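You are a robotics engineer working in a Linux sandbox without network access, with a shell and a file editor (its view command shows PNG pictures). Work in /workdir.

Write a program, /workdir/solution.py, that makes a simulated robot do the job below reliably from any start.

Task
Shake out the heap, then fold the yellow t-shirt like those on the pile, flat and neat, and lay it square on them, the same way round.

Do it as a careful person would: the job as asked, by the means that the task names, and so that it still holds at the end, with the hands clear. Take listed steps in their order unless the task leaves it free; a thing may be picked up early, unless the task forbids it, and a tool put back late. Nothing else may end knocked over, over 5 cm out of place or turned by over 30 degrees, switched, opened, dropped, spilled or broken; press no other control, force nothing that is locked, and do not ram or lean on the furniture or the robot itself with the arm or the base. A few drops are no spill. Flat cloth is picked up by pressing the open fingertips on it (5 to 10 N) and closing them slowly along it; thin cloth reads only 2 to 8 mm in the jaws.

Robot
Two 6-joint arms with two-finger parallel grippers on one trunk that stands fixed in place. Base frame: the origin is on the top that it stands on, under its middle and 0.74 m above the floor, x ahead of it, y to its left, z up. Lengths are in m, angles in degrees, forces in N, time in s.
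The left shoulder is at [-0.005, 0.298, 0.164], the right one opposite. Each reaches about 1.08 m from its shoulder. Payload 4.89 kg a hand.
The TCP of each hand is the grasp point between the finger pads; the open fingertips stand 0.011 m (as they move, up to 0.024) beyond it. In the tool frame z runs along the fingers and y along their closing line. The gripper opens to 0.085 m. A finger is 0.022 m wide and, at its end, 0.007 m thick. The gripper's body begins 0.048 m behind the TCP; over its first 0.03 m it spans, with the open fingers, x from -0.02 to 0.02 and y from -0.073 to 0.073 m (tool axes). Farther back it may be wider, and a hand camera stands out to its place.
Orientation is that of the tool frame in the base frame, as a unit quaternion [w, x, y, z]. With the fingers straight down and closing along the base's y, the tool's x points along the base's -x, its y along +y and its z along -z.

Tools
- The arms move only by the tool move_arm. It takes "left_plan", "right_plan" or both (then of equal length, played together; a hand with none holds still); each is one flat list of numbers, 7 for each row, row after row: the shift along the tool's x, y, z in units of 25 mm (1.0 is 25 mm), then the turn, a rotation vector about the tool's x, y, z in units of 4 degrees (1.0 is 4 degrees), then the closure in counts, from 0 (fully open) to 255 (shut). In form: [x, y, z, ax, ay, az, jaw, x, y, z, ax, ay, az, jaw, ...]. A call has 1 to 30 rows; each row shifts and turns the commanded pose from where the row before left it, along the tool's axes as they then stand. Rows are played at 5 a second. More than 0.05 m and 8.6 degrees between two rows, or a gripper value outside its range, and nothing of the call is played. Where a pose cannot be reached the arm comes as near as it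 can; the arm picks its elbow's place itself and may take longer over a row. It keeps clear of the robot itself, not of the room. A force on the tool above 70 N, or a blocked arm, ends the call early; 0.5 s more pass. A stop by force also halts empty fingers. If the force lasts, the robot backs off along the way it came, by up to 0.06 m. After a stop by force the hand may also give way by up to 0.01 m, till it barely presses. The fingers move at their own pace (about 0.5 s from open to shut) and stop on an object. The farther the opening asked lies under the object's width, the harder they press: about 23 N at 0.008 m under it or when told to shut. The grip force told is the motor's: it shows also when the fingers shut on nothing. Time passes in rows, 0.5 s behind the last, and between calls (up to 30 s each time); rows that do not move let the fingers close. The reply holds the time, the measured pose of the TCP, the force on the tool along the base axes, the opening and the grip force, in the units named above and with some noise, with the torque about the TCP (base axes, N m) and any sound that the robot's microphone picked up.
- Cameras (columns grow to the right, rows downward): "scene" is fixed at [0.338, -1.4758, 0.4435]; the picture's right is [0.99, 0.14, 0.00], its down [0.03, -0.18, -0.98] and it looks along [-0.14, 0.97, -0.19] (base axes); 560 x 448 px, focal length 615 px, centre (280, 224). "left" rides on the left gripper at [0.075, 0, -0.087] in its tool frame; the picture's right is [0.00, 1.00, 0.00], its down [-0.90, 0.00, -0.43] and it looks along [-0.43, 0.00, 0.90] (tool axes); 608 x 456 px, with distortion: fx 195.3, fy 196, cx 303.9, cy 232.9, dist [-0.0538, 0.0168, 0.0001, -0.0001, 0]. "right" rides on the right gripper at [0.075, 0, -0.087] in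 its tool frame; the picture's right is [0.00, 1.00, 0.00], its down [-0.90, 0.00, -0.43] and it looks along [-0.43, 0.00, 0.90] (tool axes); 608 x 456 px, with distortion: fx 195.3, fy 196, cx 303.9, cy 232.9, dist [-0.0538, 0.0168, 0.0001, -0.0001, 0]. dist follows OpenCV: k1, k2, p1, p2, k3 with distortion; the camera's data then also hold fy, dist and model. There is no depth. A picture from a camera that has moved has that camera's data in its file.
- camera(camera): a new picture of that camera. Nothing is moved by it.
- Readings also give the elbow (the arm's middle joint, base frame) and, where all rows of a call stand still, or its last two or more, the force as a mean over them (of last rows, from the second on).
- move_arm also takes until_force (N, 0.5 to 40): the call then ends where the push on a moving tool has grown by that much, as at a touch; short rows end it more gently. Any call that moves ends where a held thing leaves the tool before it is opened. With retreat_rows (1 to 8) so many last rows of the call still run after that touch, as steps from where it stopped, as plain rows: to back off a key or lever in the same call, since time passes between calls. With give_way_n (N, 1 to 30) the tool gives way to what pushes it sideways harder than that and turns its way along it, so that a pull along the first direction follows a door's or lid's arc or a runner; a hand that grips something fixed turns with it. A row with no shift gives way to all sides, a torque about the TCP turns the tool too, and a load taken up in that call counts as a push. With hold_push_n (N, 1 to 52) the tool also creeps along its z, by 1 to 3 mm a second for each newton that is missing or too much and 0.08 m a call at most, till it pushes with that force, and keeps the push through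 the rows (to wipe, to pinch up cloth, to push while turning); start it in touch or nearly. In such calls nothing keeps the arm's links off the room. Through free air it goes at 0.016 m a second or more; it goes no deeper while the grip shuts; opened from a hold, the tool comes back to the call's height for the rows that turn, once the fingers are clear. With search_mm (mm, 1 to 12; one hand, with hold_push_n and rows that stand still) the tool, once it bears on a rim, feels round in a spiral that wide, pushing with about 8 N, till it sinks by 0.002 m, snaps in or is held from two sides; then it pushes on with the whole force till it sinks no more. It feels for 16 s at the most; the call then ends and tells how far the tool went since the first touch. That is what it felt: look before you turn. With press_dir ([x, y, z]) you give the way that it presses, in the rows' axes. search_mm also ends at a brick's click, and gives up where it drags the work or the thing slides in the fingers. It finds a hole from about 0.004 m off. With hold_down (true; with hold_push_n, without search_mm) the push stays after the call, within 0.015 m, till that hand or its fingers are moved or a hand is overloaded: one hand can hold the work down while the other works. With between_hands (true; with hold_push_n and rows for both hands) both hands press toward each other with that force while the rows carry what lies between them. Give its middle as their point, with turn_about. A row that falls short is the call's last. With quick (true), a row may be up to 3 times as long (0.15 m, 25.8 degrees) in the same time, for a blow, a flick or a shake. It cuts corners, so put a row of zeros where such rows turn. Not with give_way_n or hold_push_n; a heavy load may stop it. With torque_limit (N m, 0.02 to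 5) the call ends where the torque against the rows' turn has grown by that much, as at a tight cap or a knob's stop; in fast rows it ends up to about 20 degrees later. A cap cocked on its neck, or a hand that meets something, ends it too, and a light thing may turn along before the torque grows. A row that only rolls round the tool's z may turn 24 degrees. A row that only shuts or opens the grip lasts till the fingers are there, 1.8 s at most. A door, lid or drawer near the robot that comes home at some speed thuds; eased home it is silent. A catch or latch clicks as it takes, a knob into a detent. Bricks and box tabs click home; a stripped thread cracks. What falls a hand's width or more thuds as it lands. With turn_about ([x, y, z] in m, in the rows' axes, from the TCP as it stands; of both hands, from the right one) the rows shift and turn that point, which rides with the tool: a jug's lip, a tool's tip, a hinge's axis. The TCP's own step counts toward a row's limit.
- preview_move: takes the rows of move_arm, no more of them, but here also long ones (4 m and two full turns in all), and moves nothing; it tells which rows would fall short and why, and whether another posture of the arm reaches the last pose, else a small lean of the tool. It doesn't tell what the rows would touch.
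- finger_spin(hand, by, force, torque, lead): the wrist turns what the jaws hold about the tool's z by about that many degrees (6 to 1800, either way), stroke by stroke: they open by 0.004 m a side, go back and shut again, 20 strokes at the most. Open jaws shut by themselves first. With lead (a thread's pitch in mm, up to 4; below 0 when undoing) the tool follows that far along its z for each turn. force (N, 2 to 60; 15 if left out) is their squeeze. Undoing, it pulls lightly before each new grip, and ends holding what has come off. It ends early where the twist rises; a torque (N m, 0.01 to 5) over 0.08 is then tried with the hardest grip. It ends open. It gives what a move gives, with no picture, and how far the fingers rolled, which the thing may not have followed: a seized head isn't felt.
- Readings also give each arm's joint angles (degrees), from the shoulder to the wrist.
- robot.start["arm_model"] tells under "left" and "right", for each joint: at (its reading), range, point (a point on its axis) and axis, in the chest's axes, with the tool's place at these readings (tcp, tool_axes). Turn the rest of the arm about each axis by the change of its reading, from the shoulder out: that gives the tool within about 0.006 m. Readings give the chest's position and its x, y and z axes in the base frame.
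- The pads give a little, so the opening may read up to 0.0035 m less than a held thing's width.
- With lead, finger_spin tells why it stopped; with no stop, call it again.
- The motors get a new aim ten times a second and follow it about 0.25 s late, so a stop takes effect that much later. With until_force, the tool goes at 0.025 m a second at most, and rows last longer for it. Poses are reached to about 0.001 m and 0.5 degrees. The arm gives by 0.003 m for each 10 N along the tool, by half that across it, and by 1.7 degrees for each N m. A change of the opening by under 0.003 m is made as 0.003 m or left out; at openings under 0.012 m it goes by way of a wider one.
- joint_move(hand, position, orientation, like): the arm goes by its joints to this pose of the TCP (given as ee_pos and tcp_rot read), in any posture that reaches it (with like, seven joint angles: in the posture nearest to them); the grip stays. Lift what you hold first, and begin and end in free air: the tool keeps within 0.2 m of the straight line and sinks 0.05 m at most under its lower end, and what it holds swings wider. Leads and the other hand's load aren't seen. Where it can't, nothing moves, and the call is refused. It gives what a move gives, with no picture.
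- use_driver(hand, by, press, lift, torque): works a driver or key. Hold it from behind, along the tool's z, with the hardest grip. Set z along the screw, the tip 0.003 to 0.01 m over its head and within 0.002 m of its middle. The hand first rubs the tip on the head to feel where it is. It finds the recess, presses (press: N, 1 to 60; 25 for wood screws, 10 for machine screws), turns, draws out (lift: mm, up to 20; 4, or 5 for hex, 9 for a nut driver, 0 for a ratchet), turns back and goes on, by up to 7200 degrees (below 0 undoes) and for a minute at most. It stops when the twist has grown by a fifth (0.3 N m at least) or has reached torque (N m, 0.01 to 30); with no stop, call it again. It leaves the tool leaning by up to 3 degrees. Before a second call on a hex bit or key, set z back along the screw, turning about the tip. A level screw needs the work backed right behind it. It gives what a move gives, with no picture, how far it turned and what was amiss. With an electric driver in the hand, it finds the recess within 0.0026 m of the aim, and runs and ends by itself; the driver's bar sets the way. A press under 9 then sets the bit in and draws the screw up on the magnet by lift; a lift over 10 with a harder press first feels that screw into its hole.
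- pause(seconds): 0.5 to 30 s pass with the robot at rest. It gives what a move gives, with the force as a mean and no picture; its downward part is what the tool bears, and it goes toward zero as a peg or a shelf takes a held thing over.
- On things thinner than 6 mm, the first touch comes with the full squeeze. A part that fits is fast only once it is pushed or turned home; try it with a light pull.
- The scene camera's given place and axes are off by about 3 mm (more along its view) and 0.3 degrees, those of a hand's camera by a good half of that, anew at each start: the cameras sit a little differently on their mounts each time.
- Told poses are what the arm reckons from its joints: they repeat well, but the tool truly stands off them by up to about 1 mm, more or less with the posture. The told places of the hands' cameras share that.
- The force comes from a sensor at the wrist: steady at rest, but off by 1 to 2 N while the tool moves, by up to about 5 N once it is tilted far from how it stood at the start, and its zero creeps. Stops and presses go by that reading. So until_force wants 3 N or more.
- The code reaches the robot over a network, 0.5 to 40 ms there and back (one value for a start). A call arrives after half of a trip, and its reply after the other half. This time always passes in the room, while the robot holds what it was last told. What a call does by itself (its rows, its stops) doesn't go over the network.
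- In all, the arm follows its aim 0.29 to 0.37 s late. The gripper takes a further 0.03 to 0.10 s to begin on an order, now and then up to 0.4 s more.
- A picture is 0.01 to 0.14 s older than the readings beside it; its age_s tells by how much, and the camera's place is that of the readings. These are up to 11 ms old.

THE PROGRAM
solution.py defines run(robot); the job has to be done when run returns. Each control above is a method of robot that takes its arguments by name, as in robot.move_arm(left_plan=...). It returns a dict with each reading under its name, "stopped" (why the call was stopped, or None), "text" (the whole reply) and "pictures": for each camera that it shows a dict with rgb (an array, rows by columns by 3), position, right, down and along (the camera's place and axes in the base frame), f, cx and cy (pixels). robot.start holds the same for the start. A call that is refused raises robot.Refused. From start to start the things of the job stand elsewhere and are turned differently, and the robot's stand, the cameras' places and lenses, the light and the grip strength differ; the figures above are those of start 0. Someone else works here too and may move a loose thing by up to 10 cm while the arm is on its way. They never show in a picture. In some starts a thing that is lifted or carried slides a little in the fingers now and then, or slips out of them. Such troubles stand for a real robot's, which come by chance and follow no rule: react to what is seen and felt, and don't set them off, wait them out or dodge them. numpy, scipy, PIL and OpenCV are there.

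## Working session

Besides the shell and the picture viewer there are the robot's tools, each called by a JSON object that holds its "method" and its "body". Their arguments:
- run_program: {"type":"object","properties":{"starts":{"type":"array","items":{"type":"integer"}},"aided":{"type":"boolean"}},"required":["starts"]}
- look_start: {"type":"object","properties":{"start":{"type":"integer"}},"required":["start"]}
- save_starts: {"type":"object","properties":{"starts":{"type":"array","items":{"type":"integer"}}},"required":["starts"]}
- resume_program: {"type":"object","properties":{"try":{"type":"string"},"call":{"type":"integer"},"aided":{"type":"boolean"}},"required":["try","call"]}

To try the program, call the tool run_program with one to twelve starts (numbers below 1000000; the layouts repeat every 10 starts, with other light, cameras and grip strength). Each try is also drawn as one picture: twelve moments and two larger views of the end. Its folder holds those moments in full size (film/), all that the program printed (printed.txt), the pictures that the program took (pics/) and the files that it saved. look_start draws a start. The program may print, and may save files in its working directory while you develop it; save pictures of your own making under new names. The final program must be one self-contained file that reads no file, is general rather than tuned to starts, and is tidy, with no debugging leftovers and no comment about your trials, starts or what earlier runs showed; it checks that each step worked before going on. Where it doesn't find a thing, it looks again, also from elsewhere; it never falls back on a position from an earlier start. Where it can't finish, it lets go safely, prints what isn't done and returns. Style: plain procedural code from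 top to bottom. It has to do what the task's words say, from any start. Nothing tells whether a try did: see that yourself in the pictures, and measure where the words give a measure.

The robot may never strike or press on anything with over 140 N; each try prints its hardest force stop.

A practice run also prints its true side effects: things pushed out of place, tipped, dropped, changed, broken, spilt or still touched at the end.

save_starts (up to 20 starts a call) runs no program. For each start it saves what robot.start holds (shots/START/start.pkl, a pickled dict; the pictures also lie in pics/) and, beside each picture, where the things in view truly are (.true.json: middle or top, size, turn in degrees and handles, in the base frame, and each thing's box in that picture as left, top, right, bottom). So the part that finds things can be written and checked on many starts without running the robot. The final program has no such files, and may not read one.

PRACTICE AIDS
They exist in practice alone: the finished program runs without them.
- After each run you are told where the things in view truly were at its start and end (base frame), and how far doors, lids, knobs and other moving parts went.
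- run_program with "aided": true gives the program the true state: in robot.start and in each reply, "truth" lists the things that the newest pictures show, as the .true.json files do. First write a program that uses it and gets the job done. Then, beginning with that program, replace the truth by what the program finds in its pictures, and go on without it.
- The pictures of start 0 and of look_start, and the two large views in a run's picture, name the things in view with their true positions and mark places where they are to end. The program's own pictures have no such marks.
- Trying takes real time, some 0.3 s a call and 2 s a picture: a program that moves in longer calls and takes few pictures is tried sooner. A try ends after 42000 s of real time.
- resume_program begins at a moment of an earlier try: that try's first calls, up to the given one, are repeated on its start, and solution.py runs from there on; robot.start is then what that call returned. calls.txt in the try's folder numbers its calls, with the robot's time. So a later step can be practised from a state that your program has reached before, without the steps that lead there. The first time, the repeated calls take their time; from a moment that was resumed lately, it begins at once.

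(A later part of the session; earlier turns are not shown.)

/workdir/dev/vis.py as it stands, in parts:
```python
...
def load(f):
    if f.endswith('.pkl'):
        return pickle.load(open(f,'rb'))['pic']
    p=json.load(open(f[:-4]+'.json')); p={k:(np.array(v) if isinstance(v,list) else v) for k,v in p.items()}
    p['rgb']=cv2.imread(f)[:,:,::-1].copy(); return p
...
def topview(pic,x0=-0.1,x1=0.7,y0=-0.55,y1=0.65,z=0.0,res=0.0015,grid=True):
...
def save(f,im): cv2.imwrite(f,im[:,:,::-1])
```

```bash
cd /workdir/runs; ls /workdir/dev/parts; for k in 12 16 17 18 21; do echo == $k; grep -E "^\{|touch|shut|taut|width|STOP|SHORT" 006_start$k/printed.txt | cut -c1-210; done
```

```text
a_head.py
b_plan.py
== 12
{'gap': 0.04, 'force': False, 'dz': 0.0, 'rows': 3, 'shake': 0}
   STOPPED stopped in row 1 (left hand): the force on the tool changed by as much as was asked; the commanded pose now lies on the row's line, as far along as the tool got
touch      t=9.3 real=222  | l [0.181, -0.123, 0.0276] F [-0.2, 0.9, 3.2] gap 0.0403  | r [0.2014, -0.8998, 0.4006] F [0.0, -0.6, -0.2] gap 0.0851
shut       t=11.9 real=617  | l [0.1806, -0.1236, 0.0288] F [-0.6, -1.1, 6.9] gap 0.0078  | r [0.2015, -0.8998, 0.4006] F [0.1, -0.6, -0.1] gap 0.0851
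touch      t=32.6 real=1377  | l [0.4191, 0.619, 0.3005] F [3.2, 0.4, -0.1] gap 0.0851  | r [0.4933, 0.0895, 0.0268] F [1.7, -1.4, 10.8] gap 0.0411
shut       t=39.0 real=1721  | l [0.4191, 0.619, 0.3006] F [2.9, 0.4, 0.0] gap 0.0851  | r [0.494, 0.0912, 0.0286] F [3.2, -0.7, 18.7] gap 0.0070
   SHORT right 0.012 [0.45 0.15 0.6 ] [29.1, 9.4, 0.0, 66.7, 109.4, 44.2, -46.3]
touch      t=52.4 real=2281  | l [0.4998, 0.0192, 0.0247] F [-1.1, 0.6, 7.5] gap 0.0407  | r [0.4479, -0.3582, 0.0483] F [-0.2, -0.2, 0.0] gap 0.0067
shut       t=59.0 real=2575  | l [0.4993, 0.0198, 0.0263] F [-0.4, 0.9, 11.9] gap 0.0056  | r [0.4479, -0.3582, 0.0483] F [-0.1, -0.3, 0.3] gap 0.0067
   STOPPED stopped in row 2 (left hand): the force on the tool changed by as much as was asked; the commanded pose now lies on the row's line, as far along as the tool got
taut       t=65.0 real=2843  | l [0.3603, 0.1426, 0.4485] F [0.3, -1.0, -0.5] gap 0.0033  | r [0.3606, -0.3025, 0.4493] F [-0.1, 0.8, -0.1] gap 0.0067
width 0.4451
{'left': (array([0.482, 0.054]), np.float64(-49.049997658685996)), 'right': (array([ 0.388, -0.043]), np.float64(-5.673407725261583))}
touch      t=79.7 real=3723  | l [0.4828, 0.0541, 0.0264] F [-1.5, 1.7, 10.3] gap 0.0407  | r [0.3887, -0.043, 0.025] F [0.2, -1.0, 7.9] gap 0.0403
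shut       t=86.1 real=4674  | l [0.4822, 0.0522, 0.028] F [-4.7, -3.4, 20.2] gap 0.0063  | r [0.3887, -0.042, 0.0269] F [2.8, 0.9, 14.0] gap 0.0048
   STOPPED stopped in row 9 (left hand): the held thing left the tool; the commanded pose is now the measured one
taut       t=99.8 real=5614  | l [0.3601, 0.1798, 0.4807] F [-0.1, -0.3, 0.1] gap 0.0000  | r [0.3599, -0.3401, 0.4794] F [0.1, -0.2, -0.7] gap 0.0022
width 0.5199
{'left': (array([ 0.406, -0.289]), np.float64(-111.80140948635182)), 'right': (array([ 0.332, -0.362]), np.float64(33.05465617058866))}
touch      t=113.6 real=6566  | l [0.4084, -0.289, 0.0306] F [7.0, 5.5, 16.2] gap 0.0433  | r [0.3325, -0.3614, 0.0283] F [-7.7, -1.9, 18.9] gap 0.0425
shut       t=116.6 real=7293  | l [0.4084, -0.2903, 0.033] F [13.0, 4.8, 30.4] gap 0.0085  | r [0.3332, -0.3625, 0.028] F [-8.0, -3.8, 29.3] gap 0.0192
   SHORT left 0.015 [0.36 0.04 0.5 ] [28.6, -7.5, 0.0, 79.2, 80.2, 73.7, -60.7]
   SHORT right 0.019 [ 0.36 -0.2   0.5 ] [2.5, -19.0, 0.0, 86.3, 66.9, 70.8, -87.2]
   STOPPED stopped in row 1 (right hand): the force on the tool changed by as much as was asked; the commanded pose now lies on the row's line, as far along as the tool got
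taut       t=121.4 real=7968  | l [0.3583, 0.0332, 0.4944] F [0.3, -4.2, -0.9] gap 0.0048  | r [0.3708, -0.1962, 0.4894] F [-0.5, 3.8, -0.3] gap 0.0059
width 0.22940000000000002
== 16
{'gap': 0.06, 'force': False, 'dz': -0.002, 'rows': 3, 'shake': 0}
   STOPPED stopped in row 1 (left hand): the force on the tool changed by as much as was asked; the commanded pose now lies on the row's line, as far along as the tool got
touch      t=7.7 real=146  | l [0.2079, -0.1349, 0.0229] F [-0.2, 0.2, 2.4] gap 0.0605  | r [0.1997, -0.9001, 0.4005] F [0.1, 0.8, 0.4] gap 0.0851
shut       t=11.4 real=628  | l [0.208, -0.1348, 0.0277] F [-0.6, 1.1, 6.5] gap 0.0040  | r [0.1997, -0.9001, 0.4005] F [0.1, 0.8, 0.2] gap 0.0851
touch      t=30.0 real=1235  | l [0.4203, 0.6202, 0.3001] F [1.6, -0.6, 0.0] gap 0.0851  | r [0.4646, -0.0125, 0.0194] F [-1.6, -0.9, 8.1] gap 0.0608
shut       t=31.9 real=1298  | l [0.4203, 0.6202, 0.3001] F [1.7, -0.5, -0.3] gap 0.0851  | r [0.465, -0.0123, 0.0248] F [0.1, 1.6, 14.2] gap 0.0032
touch      t=43.8 real=1872  | l [0.4266, 0.0799, 0.0186] F [-3.2, 1.0, 6.6] gap 0.0608  | r [0.4502, -0.3582, 0.0481] F [0.4, 0.6, 0.1] gap 0.0032
shut       t=46.7 real=2036  | l [0.4268, 0.0793, 0.024] F [1.7, 0.9, 11.2] gap 0.0040  | r [0.4502, -0.3582, 0.0482] F [0.3, 0.7, 0.2] gap 0.0032
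   STOPPED stopped in row 2 (right hand): the force on the tool changed by as much as was asked; the commanded pose now lies on the row's line, as far along as the tool got
taut       t=52.7 real=2300  | l [0.3606, 0.1748, 0.4495] F [0.4, -3.0, 0.4] gap 0.0035  | r [0.3602, -0.335, 0.4497] F [0.2, 3.3, 0.0] gap 0.0032
width 0.5098
{'left': (array([0.61 , 0.157]), np.float64(-87.61605849741557)), 'right': (array([ 0.431, -0.171]), np.float64(54.26139903264078))}
touch      t=67.6 real=2644  | l [0.611, 0.1561, 0.0202] F [0.4, 0.7, 9.0] gap 0.0611  | r [0.4317, -0.1716, 0.0212] F [-1.9, -1.3, 11.4] gap 0.0611
shut       t=70.1 real=2806  | l [0.6117, 0.1571, 0.026] F [1.8, -1.1, 17.6] gap 0.0064  | r [0.4331, -0.1704, 0.0265] F [-0.9, 0.4, 24.0] gap 0.0048
   STOPPED stopped in row 1 (left hand): the force on the tool changed by as much as was asked; the commanded pose now lies on the row's line, as far along as the tool got
taut       t=75.2 real=3658  | l [0.3616, 0.1339, 0.4758] F [0.1, -3.0, 0.1] gap 0.0064  | r [0.3603, -0.2942, 0.4738] F [0.2, 3.9, 0.2] gap 0.0045
width 0.42810000000000004
{'left': (array([0.436, 0.004]), np.float64(-27.89869813622552)), 'right': (array([ 0.45, -0.24]), np.float64(56.6729218858691))}
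touch      t=89.8 real=4647  | l [0.4368, 0.0034, 0.0216] F [-1.7, 1.5, 12.7] gap 0.0611  | r [0.4502, -0.24, 0.0204] F [-1.7, -1.0, 11.3] gap 0.0611
shut       t=95.9 real=5392  | l [0.4384, 0.0022, 0.0266] F [2.2, 0.7, 22.7] gap 0.0067  | r [0.4519, -0.2386, 0.0259] F [1.5, 3.5, 10.1] gap 0.0051
   SHORT left 0.011 [0.36 0.04 0.5 ] [25.5, -8.7, 0.0, 80.7, 80.1, 71.7, -62.8]
   SHORT right 0.01 [ 0.36 -0.2   0.5 ] [2.2, -20.5, 0.0, 86.8, 66.7, 70.7, -87.3]
   STOPPED stopped in row 1 (left hand): the force on the tool changed by as much as was asked; the commanded pose now lies on the row's line, as far along as the tool got
taut       t=100.6 real=5919  | l [0.3649, 0.0576, 0.4945] F [-0.1, -2.6, -0.4] gap 0.0040  | r [0.3624, -0.2118, 0.4943] F [1.1, 3.2, -0.3] gap 0.0051
width 0.2694
== 17
{'gap': 0.085, 'force': False, 'dz': -0.002, 'rows': 6, 'shake': 1}
   STOPPED stopped in row 1 (left hand): the force on the tool changed by as much as was asked; the commanded pose now lies on the row's line, as far along as the tool got
touch      t=7.6 real=118  | l [0.2075, -0.1366, 0.0144] F [0.5, 0.1, 2.6] gap 0.0856  | r [0.2003, -0.9, 0.4] F [0.2, 0.5, 0.1] gap 0.0853
shut       t=16.4 real=888  | l [0.2077, -0.1363, 0.0274] F [-0.1, 1.5, 6.6] gap 0.0076  | r [0.2003, -0.9, 0.4001] F [0.3, 0.5, 0.0] gap 0.0853
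touch      t=37.0 real=1638  | l [0.4205, 0.6198, 0.3006] F [-1.2, 1.9, -0.8] gap 0.0853  | r [0.4735, 0.0785, 0.0141] F [-1.3, -1.4, 11.2] gap 0.0856
shut       t=44.9 real=2062  | l [0.4204, 0.6198, 0.3007] F [-0.8, 1.5, -1.0] gap 0.0853  | r [0.4742, 0.0783, 0.0276] F [-1.4, -0.3, 21.9] gap 0.0089
   SHORT right 0.01 [0.45 0.15 0.6 ] [29.5, 8.0, 0.0, 69.0, 111.9, 44.8, -45.2]
touch      t=59.1 real=2575  | l [0.4359, 0.0085, 0.0108] F [-0.4, 1.5, 6.1] gap 0.0856  | r [0.4503, -0.3601, 0.0505] F [-0.4, 0.6, 0.1] gap 0.0067
shut       t=66.8 real=3198  | l [0.4355, 0.0077, 0.0241] F [-2.9, 1.5, 11.2] gap 0.0057  | r [0.4503, -0.3601, 0.0505] F [-0.5, 0.4, 0.2] gap 0.0067
taut       t=72.8 real=3916  | l [0.3605, 0.144, 0.4492] F [-0.2, -0.4, -0.8] gap 0.0057  | r [0.3603, -0.3035, 0.4492] F [-0.8, 0.5, -0.5] gap 0.0067
width 0.4475
{'left': (array([0.61 , 0.129]), np.float64(-80.6167969809671)), 'right': (array([ 0.421, -0.207]), np.float64(35.22460646447317))}
touch      t=90.8 real=4926  | l [0.6103, 0.13, 0.0107] F [-0.9, 1.4, 4.8] gap 0.0856  | r [0.4224, -0.2067, 0.0125] F [0.5, 0.4, 10.9] gap 0.0856
shut       t=98.4 real=5787  | l [0.6098, 0.129, 0.0242] F [-2.7, 0.4, 12.0] gap 0.0065  | r [0.4222, -0.2072, 0.0256] F [-6.3, -1.6, 33.2] gap 0.0073
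   STOPPED stopped in row 2 (left hand): the force on the tool changed by as much as was asked; the commanded pose now lies on the row's line, as far along as the tool got
taut       t=104.2 real=6518  | l [0.3608, 0.1526, 0.478] F [0.0, -1.3, -1.0] gap 0.0059  | r [0.3601, -0.3123, 0.4772] F [-0.9, 0.8, -0.8] gap 0.0073
width 0.46490000000000004
{'left': (array([ 0.403, -0.008]), np.float64(-25.852425226096884)), 'right': (array([ 0.45 , -0.254]), np.float64(63.747790755862695))}
touch      t=120.2 real=7643  | l [0.4028, -0.0087, 0.0122] F [-1.6, 1.0, 8.2] gap 0.0861  | r [0.4498, -0.2544, 0.0112] F [-0.9, 0.0, 7.5] gap 0.0856
shut       t=127.8 real=8321  | l [0.4048, -0.0089, 0.0256] F [0.7, -3.5, 15.1] gap 0.0067  | r [0.45, -0.2525, 0.0251] F [-3.9, 4.2, 17.0] gap 0.0059
   STOPPED stopped in row 1 (right hand): the force on the tool changed by as much as was asked; the commanded pose now lies on the row's line, as far along as the tool got
taut       t=133.0 real=8543  | l [0.3623, 0.0585, 0.4965] F [-0.6, -0.6, -0.7] gap 0.0057  | r [0.3601, -0.2195, 0.496] F [-1.0, 1.2, 0.1] gap 0.0035
width 0.278
== 18
{'gap': 0.04, 'force': False, 'dz': -0.002, 'rows': 3, 'shake': 2}
   STOPPED stopped in row 1 (left hand): the force on the tool changed by as much as was asked; the commanded pose now lies on the row's line, as far along as the tool got
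touch      t=8.0 real=216  | l [0.21, -0.1346, 0.0265] F [0.2, 0.6, 3.7] gap 0.0397  | r [0.1998, -0.8995, 0.3999] F [0.4, 0.5, 0.2] gap 0.0853
shut       t=15.1 real=835  | l [0.2103, -0.1348, 0.027] F [-0.3, 1.3, 6.0] gap 0.0053  | r [0.1998, -0.8994, 0.3999] F [0.5, 0.4, 0.1] gap 0.0853
touch      t=35.7 real=1462  | l [0.4206, 0.6189, 0.3004] F [0.4, 2.9, 2.5] gap 0.0853  | r [0.4201, -0.044, 0.023] F [0.1, -1.7, 6.1] gap 0.0403
shut       t=42.2 real=1736  | l [0.4205, 0.619, 0.3004] F [0.5, 2.9, 2.4] gap 0.0853  | r [0.4184, -0.0446, 0.0246] F [-4.7, -0.1, 13.9] gap 0.0040
touch      t=56.8 real=2325  | l [0.4037, 0.0726, 0.0243] F [0.3, -0.3, 8.2] gap 0.0403  | r [0.4519, -0.3599, 0.0489] F [-0.1, 0.3, 0.3] gap 0.0040
shut       t=59.1 real=2440  | l [0.4033, 0.0714, 0.026] F [-2.4, 0.4, 19.2] gap 0.0040  | r [0.4519, -0.36, 0.0489] F [-0.1, 0.2, 0.4] gap 0.0040
taut       t=65.1 real=2660  | l [0.3597, 0.1769, 0.4497] F [0.4, -1.3, 0.9] gap 0.0040  | r [0.3608, -0.3372, 0.4493] F [0.4, 2.5, 2.4] gap 0.0040
width 0.5141
{'left': (array([0.61 , 0.161]), np.float64(-94.22404226069919)), 'right': (array([ 0.431, -0.172]), np.float64(45.64789686200521))}
touch      t=82.4 real=3730  | l [0.6107, 0.1606, 0.024] F [0.5, 0.3, 8.3] gap 0.0407  | r [0.4323, -0.173, 0.0254] F [-1.3, -1.6, 16.4] gap 0.0416
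shut       t=89.4 real=4655  | l [0.6116, 0.1613, 0.026] F [2.0, 0.4, 15.5] gap 0.0048  | r [0.4324, -0.1714, 0.0281] F [1.8, 0.6, 13.6] gap 0.0067
   SHORT right 0.013 [ 0.36 -0.28  0.48] [-15.8, -25.2, 0.0, 91.6, 60.2, 70.6, -106.6]
   STOPPED stopped in row 2 (right hand): the force on the tool changed by as much as was asked; the commanded pose now lies on the row's line, as far along as the tool got
taut       t=94.8 real=5208  | l [0.3621, 0.148, 0.4771] F [0.2, -1.0, 1.2] gap 0.0044  | r [0.3613, -0.3099, 0.4737] F [0.0, 1.8, 2.7] gap 0.0057
width 0.4579
{'left': (array([0.415, 0.002]), np.float64(-32.28842604835717)), 'right': (array([ 0.433, -0.262]), np.float64(65.38034203282268))}
touch      t=111.3 real=6136  | l [0.414, 0.0021, 0.0245] F [-2.5, 1.2, 12.8] gap 0.0412  | r [0.4351, -0.2627, 0.0243] F [-1.5, -0.5, 11.9] gap 0.0407
shut       t=117.8 real=7012  | l [0.4165, 0.0006, 0.0265] F [-0.4, -2.5, 21.4] gap 0.0071  | r [0.4343, -0.2611, 0.026] F [1.1, 2.6, 21.2] gap 0.0053
   STOPPED stopped in row 2 (right hand): the force on the tool changed by as much as was asked; the commanded pose now lies on the row's line, as far along as the tool got
taut       t=123.0 real=7554  | l [0.3605, 0.0669, 0.496] F [0.5, -1.7, 1.1] gap 0.0023  | r [0.3613, -0.228, 0.496] F [0.4, 2.3, 2.3] gap 0.0053
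width 0.2949
== 21
{'gap': 0.04, 'force': True, 'dz': 0.0, 'rows': 6, 'shake': 1}
   STOPPED stopped in row 1 (left hand): the force on the tool changed by as much as was asked; the commanded pose now lies on the row's line, as far along as the tool got
touch      t=10.3 real=233  | l [0.1833, -0.1278, 0.0276] F [-0.2, 0.6, 3.4] gap 0.0400  | r [0.2016, -0.8997, 0.4003] F [0.3, -0.1, 0.5] gap 0.0851
shut       t=12.8 real=617  | l [0.1835, -0.1278, 0.0287] F [1.0, 1.0, 7.6] gap 0.0080  | r [0.2016, -0.8997, 0.4003] F [0.2, -0.2, 0.6] gap 0.0851
   STOPPED stopped in row 1 (right hand): the force on the tool changed by as much as was asked; the commanded pose now lies on the row's line, as far along as the tool got
touch      t=35.1 real=1584  | l [0.421, 0.6198, 0.301] F [1.2, -1.1, 4.1] gap 0.0851  | r [0.5067, 0.1067, 0.0272] F [-0.2, 0.5, 2.8] gap 0.0400
shut       t=43.2 real=2061  | l [0.421, 0.6198, 0.301] F [1.0, -0.8, 4.1] gap 0.0851  | r [0.5074, 0.1071, 0.0288] F [-0.8, -0.4, 7.0] gap 0.0080
   STOPPED stopped in row 1 (left hand): the force on the tool changed by as much as was asked; the commanded pose now lies on the row's line, as far along as the tool got
touch      t=59.4 real=2679  | l [0.5119, 0.0074, 0.0265] F [-0.4, 0.0, 1.6] gap 0.0400  | r [0.4492, -0.3585, 0.0485] F [-0.1, 0.4, 0.3] gap 0.0048
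shut       t=61.9 real=2855  | l [0.5123, 0.0069, 0.0276] F [1.8, -0.5, 7.1] gap 0.0045  | r [0.4492, -0.3585, 0.0486] F [-0.3, 0.2, 0.3] gap 0.0048
   STOPPED stopped in row 2 (left hand): the force on the tool changed by as much as was asked; the commanded pose now lies on the row's line, as far along as the tool got
taut       t=67.7 real=3594  | l [0.3602, 0.1314, 0.4489] F [0.9, -2.1, 1.1] gap 0.0045  | r [0.3603, -0.2919, 0.4491] F [0.0, 2.0, 0.3] gap 0.0048
width 0.4233
{'left': (array([0.495, 0.059]), np.float64(-55.8518677418906)), 'right': (array([ 0.388, -0.026]), np.float64(-10.923255852007571))}
touch      t=84.8 real=4641  | l [0.4953, 0.0589, 0.027] F [-0.3, 0.8, 3.4] gap 0.0400  | r [0.3875, -0.027, 0.0266] F [-0.4, -0.3, 1.2] gap 0.0403
shut       t=92.1 real=5792  | l [0.4958, 0.0579, 0.0286] F [-2.1, -1.5, 7.6] gap 0.0080  | r [0.3886, -0.0264, 0.0272] F [2.4, 0.5, 7.2] gap 0.0029
   STOPPED stopped in row 8 (left hand): the held thing left the tool; the commanded pose is now the measured one
taut       t=107.5 real=7279  | l [0.3595, 0.18, 0.4794] F [0.7, -0.1, 0.3] gap 0.0000  | r [0.3605, -0.3402, 0.4805] F [-0.9, -0.4, 0.0] gap 0.0029
width 0.5202
{'left': (array([ 0.374, -0.341]), np.float64(-58.45104428016168)), 'right': (array([ 0.329, -0.375]), np.float64(31.208810675236478))}
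   SHORT left 0.102 [ 0.374 -0.341  0.04 ] [56.6, 45.5, 0.0, 56.7, 103.5, 89.3, 0.7]
   SHORT right 0.088 [ 0.329 -0.375  0.04 ] [-23.7, -30.9, 0.0, 144.6, 112.7, 88.2, -53.2]
   SHORT left 0.103 [ 0.374 -0.341  0.026] [57.0, 46.6, 0.0, 56.4, 103.3, 91.0, 1.2]
   SHORT right 0.076 [ 0.329 -0.375  0.026] [-24.4, -29.0, 0.0, 148.2, 118.5, 86.8, -54.3]
touch      t=123.2 real=8174  | l [0.3825, -0.3147, 0.126] F [0.9, 16.6, -22.3] gap 0.0384  | r [0.3334, -0.3819, 0.1017] F [-0.8, -16.6, 23.3] gap 0.0400
shut       t=126.7 real=8280  | l [0.3808, -0.3188, 0.1119] F [-2.9, 10.4, 0.9] gap 0.0000  | r [0.3318, -0.3802, 0.0823] F [3.9, -10.4, 0.1] gap 0.0000
   SHORT left 0.038 [ 0.374 -0.341  0.08 ] [56.5, 47.6, 0.0, 58.0, 105.8, 90.3, 0.9]
   SHORT right 0.011 [ 0.329 -0.375  0.08 ] [-24.7, -28.7, 0.0, 150.8, 122.5, 86.7, -55.2]
   STOPPED stopped in row 1 (left hand): the arm was blocked (hand on the other arm); the commanded pose is now the measured one
   SHORT left 0.032 [ 0.374 -0.341  0.018] [56.7, 51.2, 0.0, 61.2, 113.4, 89.6, -1.0]
touch      t=130.2 real=8400  | l [0.3847, -0.3213, 0.0407] F [14.3, 33.9, -12.6] gap 0.0712  | r [0.329, -0.3815, 0.0245] F [-14.4, -34.7, 16.2] gap 0.0749
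shut       t=148.9 real=9353  | l [0.3786, -0.328, 0.0565] F [-0.1, 22.8, 6.5] gap 0.0080  | r [0.33, -0.3795, 0.0306] F [-0.7, -22.1, 6.7] gap 0.0112
   SHORT left 0.573 [0.36 0.04 0.5 ] [57.0, 49.9, 0.0, 60.7, 112.6, 88.8, -0.4]
   SHORT right 0.5 [ 0.36 -0.2   0.5 ] [-28.1, -19.9, 0.0, 157.1, 136.7, 83.0, -58.1]
   STOPPED stopped in row 1 (left hand): the force on the tool changed by as much as was asked (hand on the other arm); the commanded pose now lies on the row's line, as far along as the tool got
taut       t=151.3 real=9437  | l [0.377, -0.3234, 0.0667] F [-0.7, 4.1, 1.7] gap 0.0080  | r [0.3296, -0.3756, 0.0399] F [1.5, -3.8, 0.0] gap 0.0109
width 0.05219999999999997
   SHORT left 0.258 [ 0.36 -0.06  0.5 ] [51.0, 24.9, 0.0, 69.3, 95.1, 87.9, -4.9]
   SHORT right 0.292 [ 0.36 -0.1   0.5 ] [1.9, -32.6, 0.0, 128.9, 102.2, 83.5, -28.7]
   SHORT left 0.412 [ 0.61 -0.06  0.04] [49.9, 17.2, 0.0, 70.6, 87.6, 86.6, -4.4]
   SHORT right 0.413 [ 0.61 -0.1   0.04] [12.0, -33.0, 0.0, 120.9, 97.5, 84.8, -19.2]
   SHORT left 0.024 [ 0.6  -0.03  0.14] [29.1, 32.1, 0.0, 76.6, 109.7, 88.2, -27.9]
   SHORT right 0.034 [ 0.6  -0.13  0.14] [12.6, 19.2, 0.0, 105.5, 128.7, 84.9, -17.1]
```

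```bash
cd /workdir/runs; ls 003_start0 004_start2 004_start9 003_start0/pics 004_start9/pics; cat ../dev/e2.py; tail -30 006_start16/printed.txt | cut -c1-250; head -c 1500 006_start16/calls.txt
```

```text
003_start0:
calls.txt
film
film.png
pics
printed.txt
snap_001_left.pkl
snap_002_left.pkl
snap_003_left.pkl
snap_004_left.pkl
snap_005_left.pkl
solution.py

003_start0/pics:
000_left.json
000_left.png
000_right.json
000_right.png
000_scene.json
000_scene.png
002_left.json
002_left.png
004_left.json
004_left.png
007_left.json
007_left.png
009_left.json
009_left.png
011_left.json
011_left.png

004_start2:
calls.txt
film
film.png
pics
printed.txt
snap_001_left.pkl
snap_002_left.pkl
snap_003_right.pkl
snap_004_scene.pkl
snap_005_right.pkl
snap_006_scene.pkl
solution.py

004_start9:
calls.txt
film
film.png
pics
printed.txt
snap_001_left.pkl
snap_002_left.pkl
snap_003_right.pkl
snap_004_scene.pkl
snap_005_right.pkl
snap_006_scene.pkl
solution.py

004_start9/pics:
000_left.json
000_left.png
000_right.json
000_right.png
000_scene.json
000_scene.png
003_left.json
003_left.png
008_left.json
008_left.png
012_right.json
012_right.png
013_scene.json
013_scene.png
015_right.json
015_right.png
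016_scene.json
016_scene.png
def run(robot):
    init(robot)
    t=time.time()
    c = robot.start['truth'][0]['centre']
    go(left=([0.3, -0.1, 0.25], down(0, 0)), right=([0.2, -0.9, 0.4], down(-60,0)))
    r = robot.preview_move(left_plan=rows_of('left', [(np.array([c[0], c[1], 0.02]), down())], [0]))
    print(r)
    go(left=([c[0], c[1], 0.16], down(0, 0)))
    snap('left')
    go(left=([c[0], c[1], 0.09], None))
    show('a'); print(time.time()-t)
    go(left=([c[0], c[1], 0.05], None), until_force=5)
    show('b'); print(time.time()-t)
    hold('left', 255)
    show('c'); print(time.time()-t)
    snap('left')
    go(left=([0.25, -0.15, 0.3], None), step=0.03)
    show('d'); print(time.time()-t)
    go(left=([0.4, 0.05, 0.6], None), right=([0.4, -0.45, 0.3], down(-90, 115)), step=0.03)
    show('e'); print(time.time()-t)
    snap('right'); snap('scene'); print(S['truth'])
    go(left=([0.4, 0.05, 0.6], down(90)))
    snap('right'); snap('scene'); print(S['truth'])
    show('f'); print(time.time()-t)
hover      t=66.5 real=2602  | l [0.6091, 0.1569, 0.0363] F [0.1, -0.4, 0.4] gap 0.0605  | r [0.4287, -0.171, 0.0361] F [0.0, -0.6, -0.3] gap 0.0605
touch      t=67.6 real=2644  | l [0.611, 0.1561, 0.0202] F [0.4, 0.7, 9.0] gap 0.0611  | r [0.4317, -0.1716, 0.0212] F [-1.9, -1.3, 11.4] gap 0.0611
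shut       t=70.1 real=2806  | l [0.6117, 0.1571, 0.026] F [1.8, -1.1, 17.6] gap 0.0064  | r [0.4331, -0.1704, 0.0265] F [-0.9, 0.4, 24.0] gap 0.0048
up         t=73.6 real=3398  | l [0.3617, 0.119, 0.4742] F [0.1, -0.9, -0.8] gap 0.0064  | r [0.3597, -0.2792, 0.4717] F [-0.1, 1.7, -0.6] gap 0.0045
   >> stopped in row 1 (left hand): the force on the tool changed by as much as was asked; the commanded pose now lies on the row's line, as far along as the tool got
   STOPPED stopped in row 1 (left hand): the force on the tool changed by as much as was asked; the commanded pose now lies on the row's line, as far along as the tool got
taut       t=75.2 real=3658  | l [0.3616, 0.1339, 0.4758] F [0.1, -3.0, 0.1] gap 0.0064  | r [0.3603, -0.2942, 0.4738] F [0.2, 3.9, 0.2] gap 0.0045
TRUTH c4 hang [[0.373, -0.259, 0.185], [0.368, 0.027, 0.182], [0.355, 0.154, 0.461], [0.358, -0.312, 0.451]] neck [0.357, -0.056, 0.405] open 0.13 top 0.486
width 0.42810000000000004
laid       t=79.9 real=4287  | l [0.609, 0.1263, 0.0392] F [0.1, -0.9, 0.2] gap 0.0064  | r [0.6108, -0.2876, 0.041] F [0.5, 1.3, 0.0] gap 0.0045
free       t=82.2 real=4481  | l [0.6, 0.1588, 0.1403] F [0.6, -0.4, -1.2] gap 0.0403  | r [0.6002, -0.3185, 0.1405] F [0.6, 0.7, -0.6] gap 0.0403
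look       t=85.3 real=4504  | l [0.4994, -0.0209, 0.4195] F [0.6, -0.1, -0.6] gap 0.0848  | r [0.4501, -0.5998, 0.3498] F [-0.3, -0.3, 0.1] gap 0.0851
TRUTH c4 flat [[0.438, -0.258, 0.005], [0.417, 0.014, 0.002], [0.617, 0.15, 0.019], [0.612, -0.291, 0.017]] neck [0.557, -0.052, 0.006] open 0.52 top 0.039
{'left': (array([0.436, 0.004]), np.float64(-27.89869813622552)), 'right': (array([ 0.45, -0.24]), np.float64(56.6729218858691))}
hover      t=88.6 real=4555  | l [0.4356, 0.0027, 0.0375] F [0.0, -0.6, 0.3] gap 0.0600  | r [0.4492, -0.2406, 0.0354] F [0.6, 0.0, -0.1] gap 0.0605
touch      t=89.8 real=4647  | l [0.4368, 0.0034, 0.0216] F [-1.7, 1.5, 12.7] gap 0.0611  | r [0.4502, -0.24, 0.0204] F [-1.7, -1.0, 11.3] gap 0.0611
shut       t=95.9 real=5392  | l [0.4384, 0.0022, 0.0266] F [2.2, 0.7, 22.7] gap 0.0067  | r [0.4519, -0.2386, 0.0259] F [1.5, 3.5, 10.1] gap 0.0051
   SHORT left 0.011 [0.36 0.04 0.5 ] [25.5, -8.7, 0.0, 80.7, 80.1, 71.7, -62.8]
   SHORT right 0.01 [ 0.36 -0.2   0.5 ] [2.2, -20.5, 0.0, 86.8, 66.7, 70.7, -87.3]
up         t=98.9 real=5706  | l [0.3666, 0.0416, 0.4914] F [-0.1, -0.5, -0.5] gap 0.0056  | r [0.3631, -0.1943, 0.492] F [1.1, 1.1, -0.4] gap 0.0051
   >> stopped in row 1 (left hand): the force on the tool changed by as much as was asked; the commanded pose now lies on the row's line, as far along as the tool got
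   STOPPED stopped in row 1 (left hand): the force on the tool changed by as much as was asked; the commanded pose now lies on the row's line, as far along as the tool got
taut       t=100.6 real=5919  | l [0.3649, 0.0576, 0.4945] F [-0.1, -2.6, -0.4] gap 0.0040  | r [0.3624, -0.2118, 0.4943] F [1.1, 3.2, -0.3] gap 0.0051
TRUTH c5 hang [[0.357, -0.236, 0.472], [0.361, 0.066, 0.466], [0.348, 0.049, 0.146], [0.43, -0.227, 0.214]] neck [0.387, -0.101, 0.116] open 0.13 top 0.51
width 0.2694
laid       t=105.5 real=6455  | l [0.6091, 0.0507, 0.0399] F [-0.3, -0.8, 1.3] gap 0.0040  | r [0.6091, -0.2103, 0.0413] F [0.1, 1.3, 0.2] gap 0.0051
free       t=107.6 real=6619  | l [0.6003, 0.0787, 0.1399] F [-0.4, -0.2, -0.4] gap 0.0400  | r [0.6008, -0.2384, 0.1395] F [-0.2, 0.3, -0.1] gap 0.0400
look       t=110.7 real=6674  | l [0.4998, -0.0206, 0.4194] F [-0.2, -0.3, -0.9] gap 0.0851  | r [0.4489, -0.6003, 0.3493] F [0.7, -0.1, -0.7] gap 0.0851
TRUTH c5 flat [[0.608, -0.227, 0.012], [0.617, 0.056, 0.039], [0.411, 0.083, 0.003], [0.471, -0.184, 0.001]] neck [0.318, -0.099, 0.004] open 0.59 top 0.043
end        t=110.7 real=6694  | l [0.4998, -0.0206, 0.4194] F [-0.2, -0.3, -0.9] gap 0.0851  | r [0.4489, -0.6003, 0.3493] F [0.7, -0.1, -0.7] gap 0.0851
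1 2.7 s move_arm
2 2.7 s camera
3 5.5 s move_arm
4 5.5 s camera
5 7.7 s move_arm
6 11.4 s move_arm
7 11.4 s camera
8 16.5 s move_arm
9 16.5 s camera
10 16.6 s camera
11 16.6 s camera
12 20.3 s move_arm
13 22.6 s move_arm
14 24.9 s move_arm
15 25.0 s camera
16 28.9 s move_arm
17 28.9 s camera
18 30.0 s move_arm
19 31.9 s move_arm
20 31.9 s camera
21 35.5 s move_arm
22 35.5 s camera
23 35.5 s camera
24 35.5 s camera
25 39.5 s move_arm
26 39.5 s camera
27 42.6 s move_arm
28 42.6 s camera
29 43.8 s move_arm
30 46.7 s move_arm
31 46.7 s camera
32 49.5 s move_arm
33 52.7 s move_arm
34 52.7 s camera
35 52.8 s camera
36 52.8 s camera
37 53.7 s move_arm
38 57.4 s move_arm
39 59.8 s move_arm
40 62.9 s move_arm
41 62.9 s camera
42 62.9 s camera
43 66.5 s move_arm
44 66.5 s camera
45 66.5 s camera
46 67.6 s move_arm
47 70.1 s move_arm
48 70.1 s camera
49 70.2 s camera
50 73.6 s move_arm
51 75.2 s move_arm
52 75.2 s camera
53 75.2 s camera
54 75.3 s camera
55 76.2 s move_arm
56 79.9 s move_arm
57 82.2 s move_arm
58 85.3 s move_arm
59 85.3 s camera
60 85.3 s camera
61 88.6 s move_arm
62 88.6 s camera
63 88.7 s camera
64 89.8 s move_arm
65 95.9 s move_arm
66 95.9 s camera
67 95.9 s camera
68 98.9 s move_arm
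69 100.6 s move_arm
70 100.6 s camera
71 100.6 s camera
72 100.7 s camera
73 101.6 s move_arm
74 105.5 s move_arm
75 107.6 s move_arm
76 110.7 s move_arm
77 110.7 s camera
78 110.8 s camera
79 114.4 s pause
```

```bash
cd /workdir/dev; cat > /tmp/p1.py <<'EOF'
import sys; sys.path.insert(0,'/workdir/dev')
from vis import *
import glob
ims=[]
for f in sorted(glob.glob('/workdir/runs/003_start0/snap_*left.pkl')):
    d=pickle.load(open(f,'rb')); print(f,d['pic']['position'],d['pic']['along']); ims.append(d['pic']['rgb'])
ims.append(load('/workdir/runs/006_start19/snap_001_heap_left.pkl')['rgb'])
save('/tmp/a.png',np.concatenate([np.concatenate(ims[:3],1),np.concatenate(ims[3:6],1)],0))
EOF
python /tmp/p1.py; cat ../shots/0/pics/000_left.true.json | head -60
```

```text
/workdir/runs/003_start0/snap_001_left.pkl [0.3081 0.1007 0.5085] [ 0.1014 -0.     -0.9948]
/workdir/runs/003_start0/snap_002_left.pkl [0.2489 0.1501 0.311 ] [-1.e-04 -5.e-03 -1.e+00]
/workdir/runs/003_start0/snap_003_left.pkl [ 0.2478 -0.0011  0.311 ] [ 0.0145  0.0028 -0.9999]
/workdir/runs/003_start0/snap_004_left.pkl [ 0.3172 -0.1495  0.3611] [ 0.0136  0.0023 -0.9999]
/workdir/runs/003_start0/snap_005_left.pkl [0.3791 0.3014 0.5564] [ 0.0881 -0.0076 -0.9961]
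{"time_s": 0.0, "things": [{"name": "yellow t-shirt", "centre": [0.166, -0.209, 0.03], "corners": [[0.17, -0.314, 0.003], [0.258, -0.208, 0.007], [0.193, -0.104, 0.03], [0.043, -0.23, 0.023]], "top_z": 0.097, "own_corners": [[0.203, -0.225, 0.001], [0.151, -0.228, 0.001], [0.053, -0.229, 0.001], [0.206, -0.15, 0.001]], "lies_open": 0.2, "neck": [0.147, -0.223, 0.046]}]}
```

View /tmp/a.png

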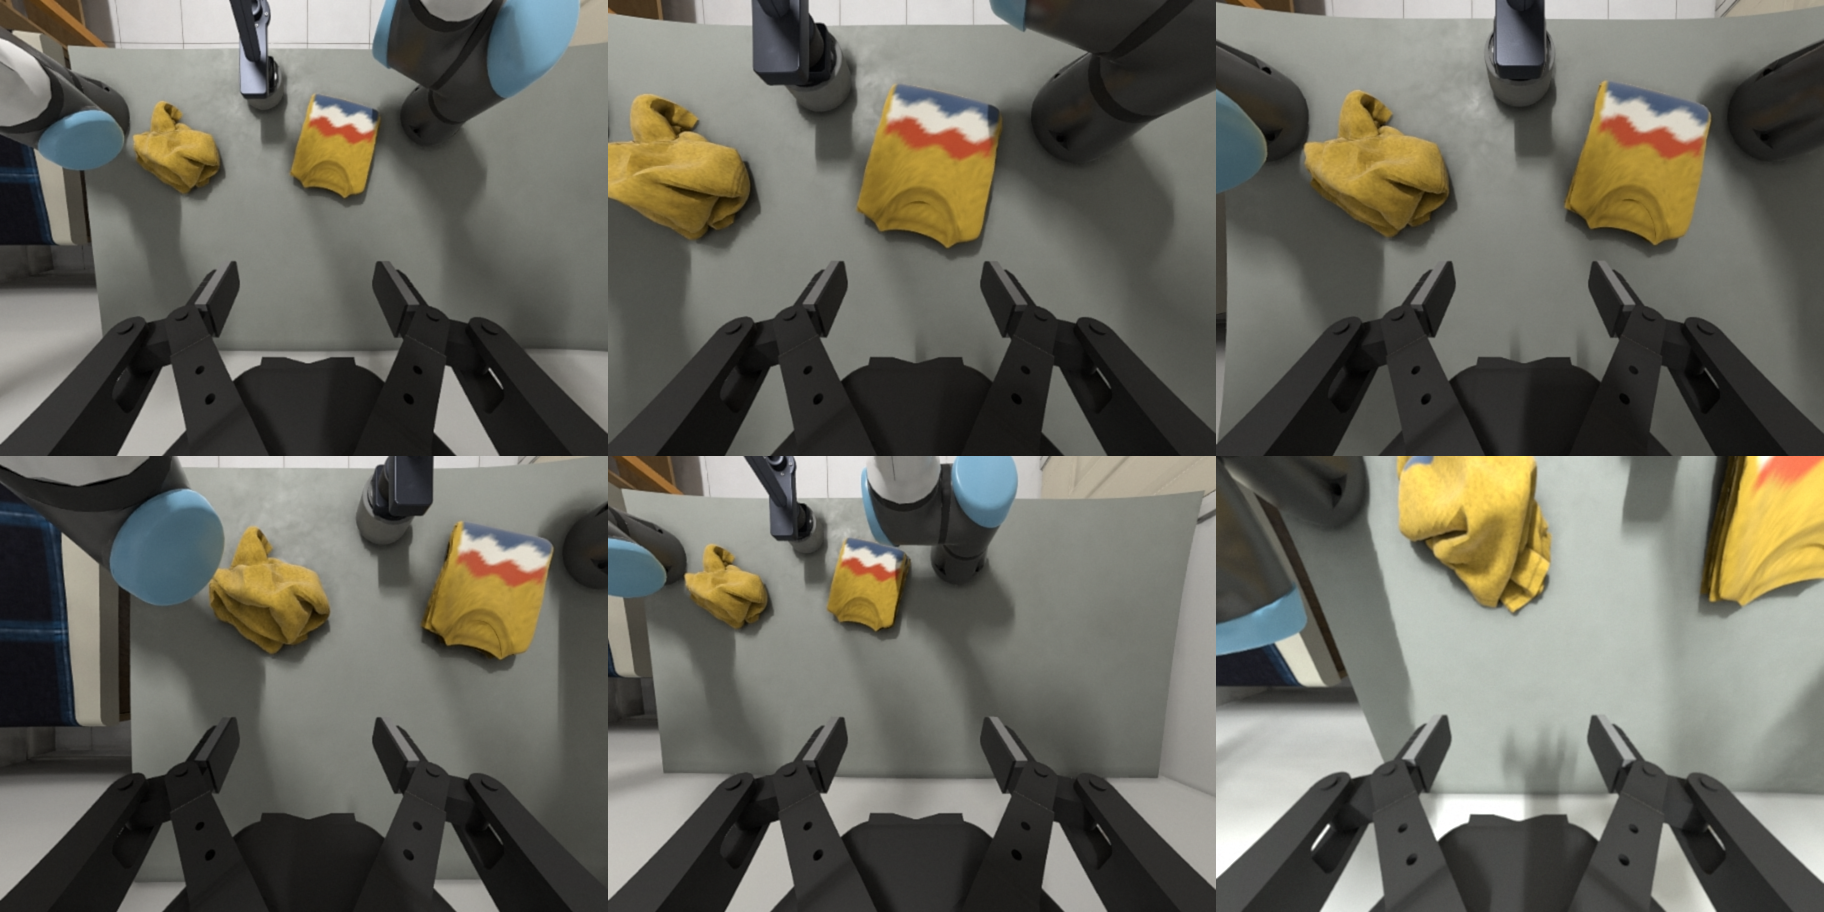

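```bash
cd /workdir/dev; cat > /tmp/p1.py <<'EOF'
import sys; sys.path.insert(0,'/workdir/dev')
from vis import *
import glob
ims=[]
for f in sorted(glob.glob('/workdir/runs/003_start0/snap_*left.pkl'))[:3]:
    d=pickle.load(open(f,'rb')); ims.append(topview(d['pic'],-0.03,0.3,0.03,0.33,z=0.038,res=0.0005))
    for t in d.get('truth',[]) or []: print(t)
    print(d.keys(), d.get('r',{}).get('truth'))
save('/tmp/a.png',np.concatenate(ims,1))
EOF
python /tmp/p1.py; grep -il "pile\|folded" ../shots/0/pics/*.json ../runs/003_start0/*.txt; cat ../shots/0/pics/000_scene.true.json
```

```text
dict_keys(['pic', 'r']) [{'name': 'yellow t-shirt', 'centre': [0.166, -0.209, 0.03], 'corners': [[0.17, -0.314, 0.003], [0.258, -0.208, 0.007], [0.193, -0.104, 0.03], [0.043, -0.23, 0.023]], 'top_z': 0.097, 'own_corners': [[0.203, -0.225, 0.001], [0.151, -0.228, 0.001], [0.053, -0.229, 0.001], [0.206, -0.15, 0.001]], 'lies_open': 0.2, 'neck': [0.147, -0.223, 0.046]}, {'name': 'folded yellow t-shirt', 'centre': [0.151, 0.176, 0.031], 'size': [0.189, 0.229, 0.021], 'yaw': -105.0, 'tilt': 0, 'foot_top_z': [0.021, 0.042]}, {'name': 'folded yellow t-shirt', 'centre': [0.149, 0.179, 0.01], 'size': [0.189, 0.229, 0.021], 'yaw': -107.0, 'tilt': 0, 'foot_top_z': [-0.002, 0.022]}]
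dict_keys(['pic', 'r']) [{'name': 'yellow t-shirt', 'centre': [0.166, -0.209, 0.03], 'corners': [[0.17, -0.314, 0.003], [0.258, -0.208, 0.007], [0.193, -0.104, 0.03], [0.043, -0.23, 0.023]], 'top_z': 0.097, 'own_corners': [[0.203, -0.225, 0.001], [0.151, -0.228, 0.001], [0.053, -0.229, 0.001], [0.206, -0.15, 0.001]], 'lies_open': 0.2, 'neck': [0.147, -0.223, 0.046]}, {'name': 'folded yellow t-shirt', 'centre': [0.151, 0.176, 0.031], 'size': [0.189, 0.229, 0.021], 'yaw': -105.0, 'tilt': 0, 'foot_top_z': [0.021, 0.042]}, {'name': 'folded yellow t-shirt', 'centre': [0.149, 0.179, 0.01], 'size': [0.189, 0.229, 0.021], 'yaw': -107.0, 'tilt': 0, 'foot_top_z': [-0.002, 0.022]}]
dict_keys(['pic', 'r']) [{'name': 'yellow t-shirt', 'centre': [0.166, -0.209, 0.03], 'corners': [[0.17, -0.314, 0.003], [0.258, -0.208, 0.007], [0.193, -0.104, 0.03], [0.043, -0.23, 0.023]], 'top_z': 0.097, 'own_corners': [[0.203, -0.225, 0.001], [0.151, -0.228, 0.001], [0.053, -0.229, 0.001], [0.206, -0.15, 0.001]], 'lies_open': 0.2, 'neck': [0.147, -0.223, 0.046]}, {'name': 'folded yellow t-shirt', 'centre': [0.151, 0.176, 0.031], 'size': [0.189, 0.229, 0.021], 'yaw': -105.0, 'tilt': 0, 'foot_top_z': [0.021, 0.042]}, {'name': 'folded yellow t-shirt', 'centre': [0.149, 0.179, 0.01], 'size': [0.189, 0.229, 0.021], 'yaw': -107.0, 'tilt': 0, 'foot_top_z': [-0.002, 0.022]}]
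{"time_s": 0.0, "things": [{"name": "yellow t-shirt", "centre": [0.166, -0.209, 0.03], "corners": [[0.17, -0.314, 0.003], [0.258, -0.208, 0.007], [0.193, -0.104, 0.03], [0.043, -0.23, 0.023]], "top_z": 0.097, "own_corners": [[0.203, -0.225, 0.001], [0.151, -0.228, 0.001], [0.053, -0.229, 0.001], [0.206, -0.15, 0.001]], "lies_open": 0.2, "neck": [0.147, -0.223, 0.046], "box": [244, 271, 328, 332]}]}
```

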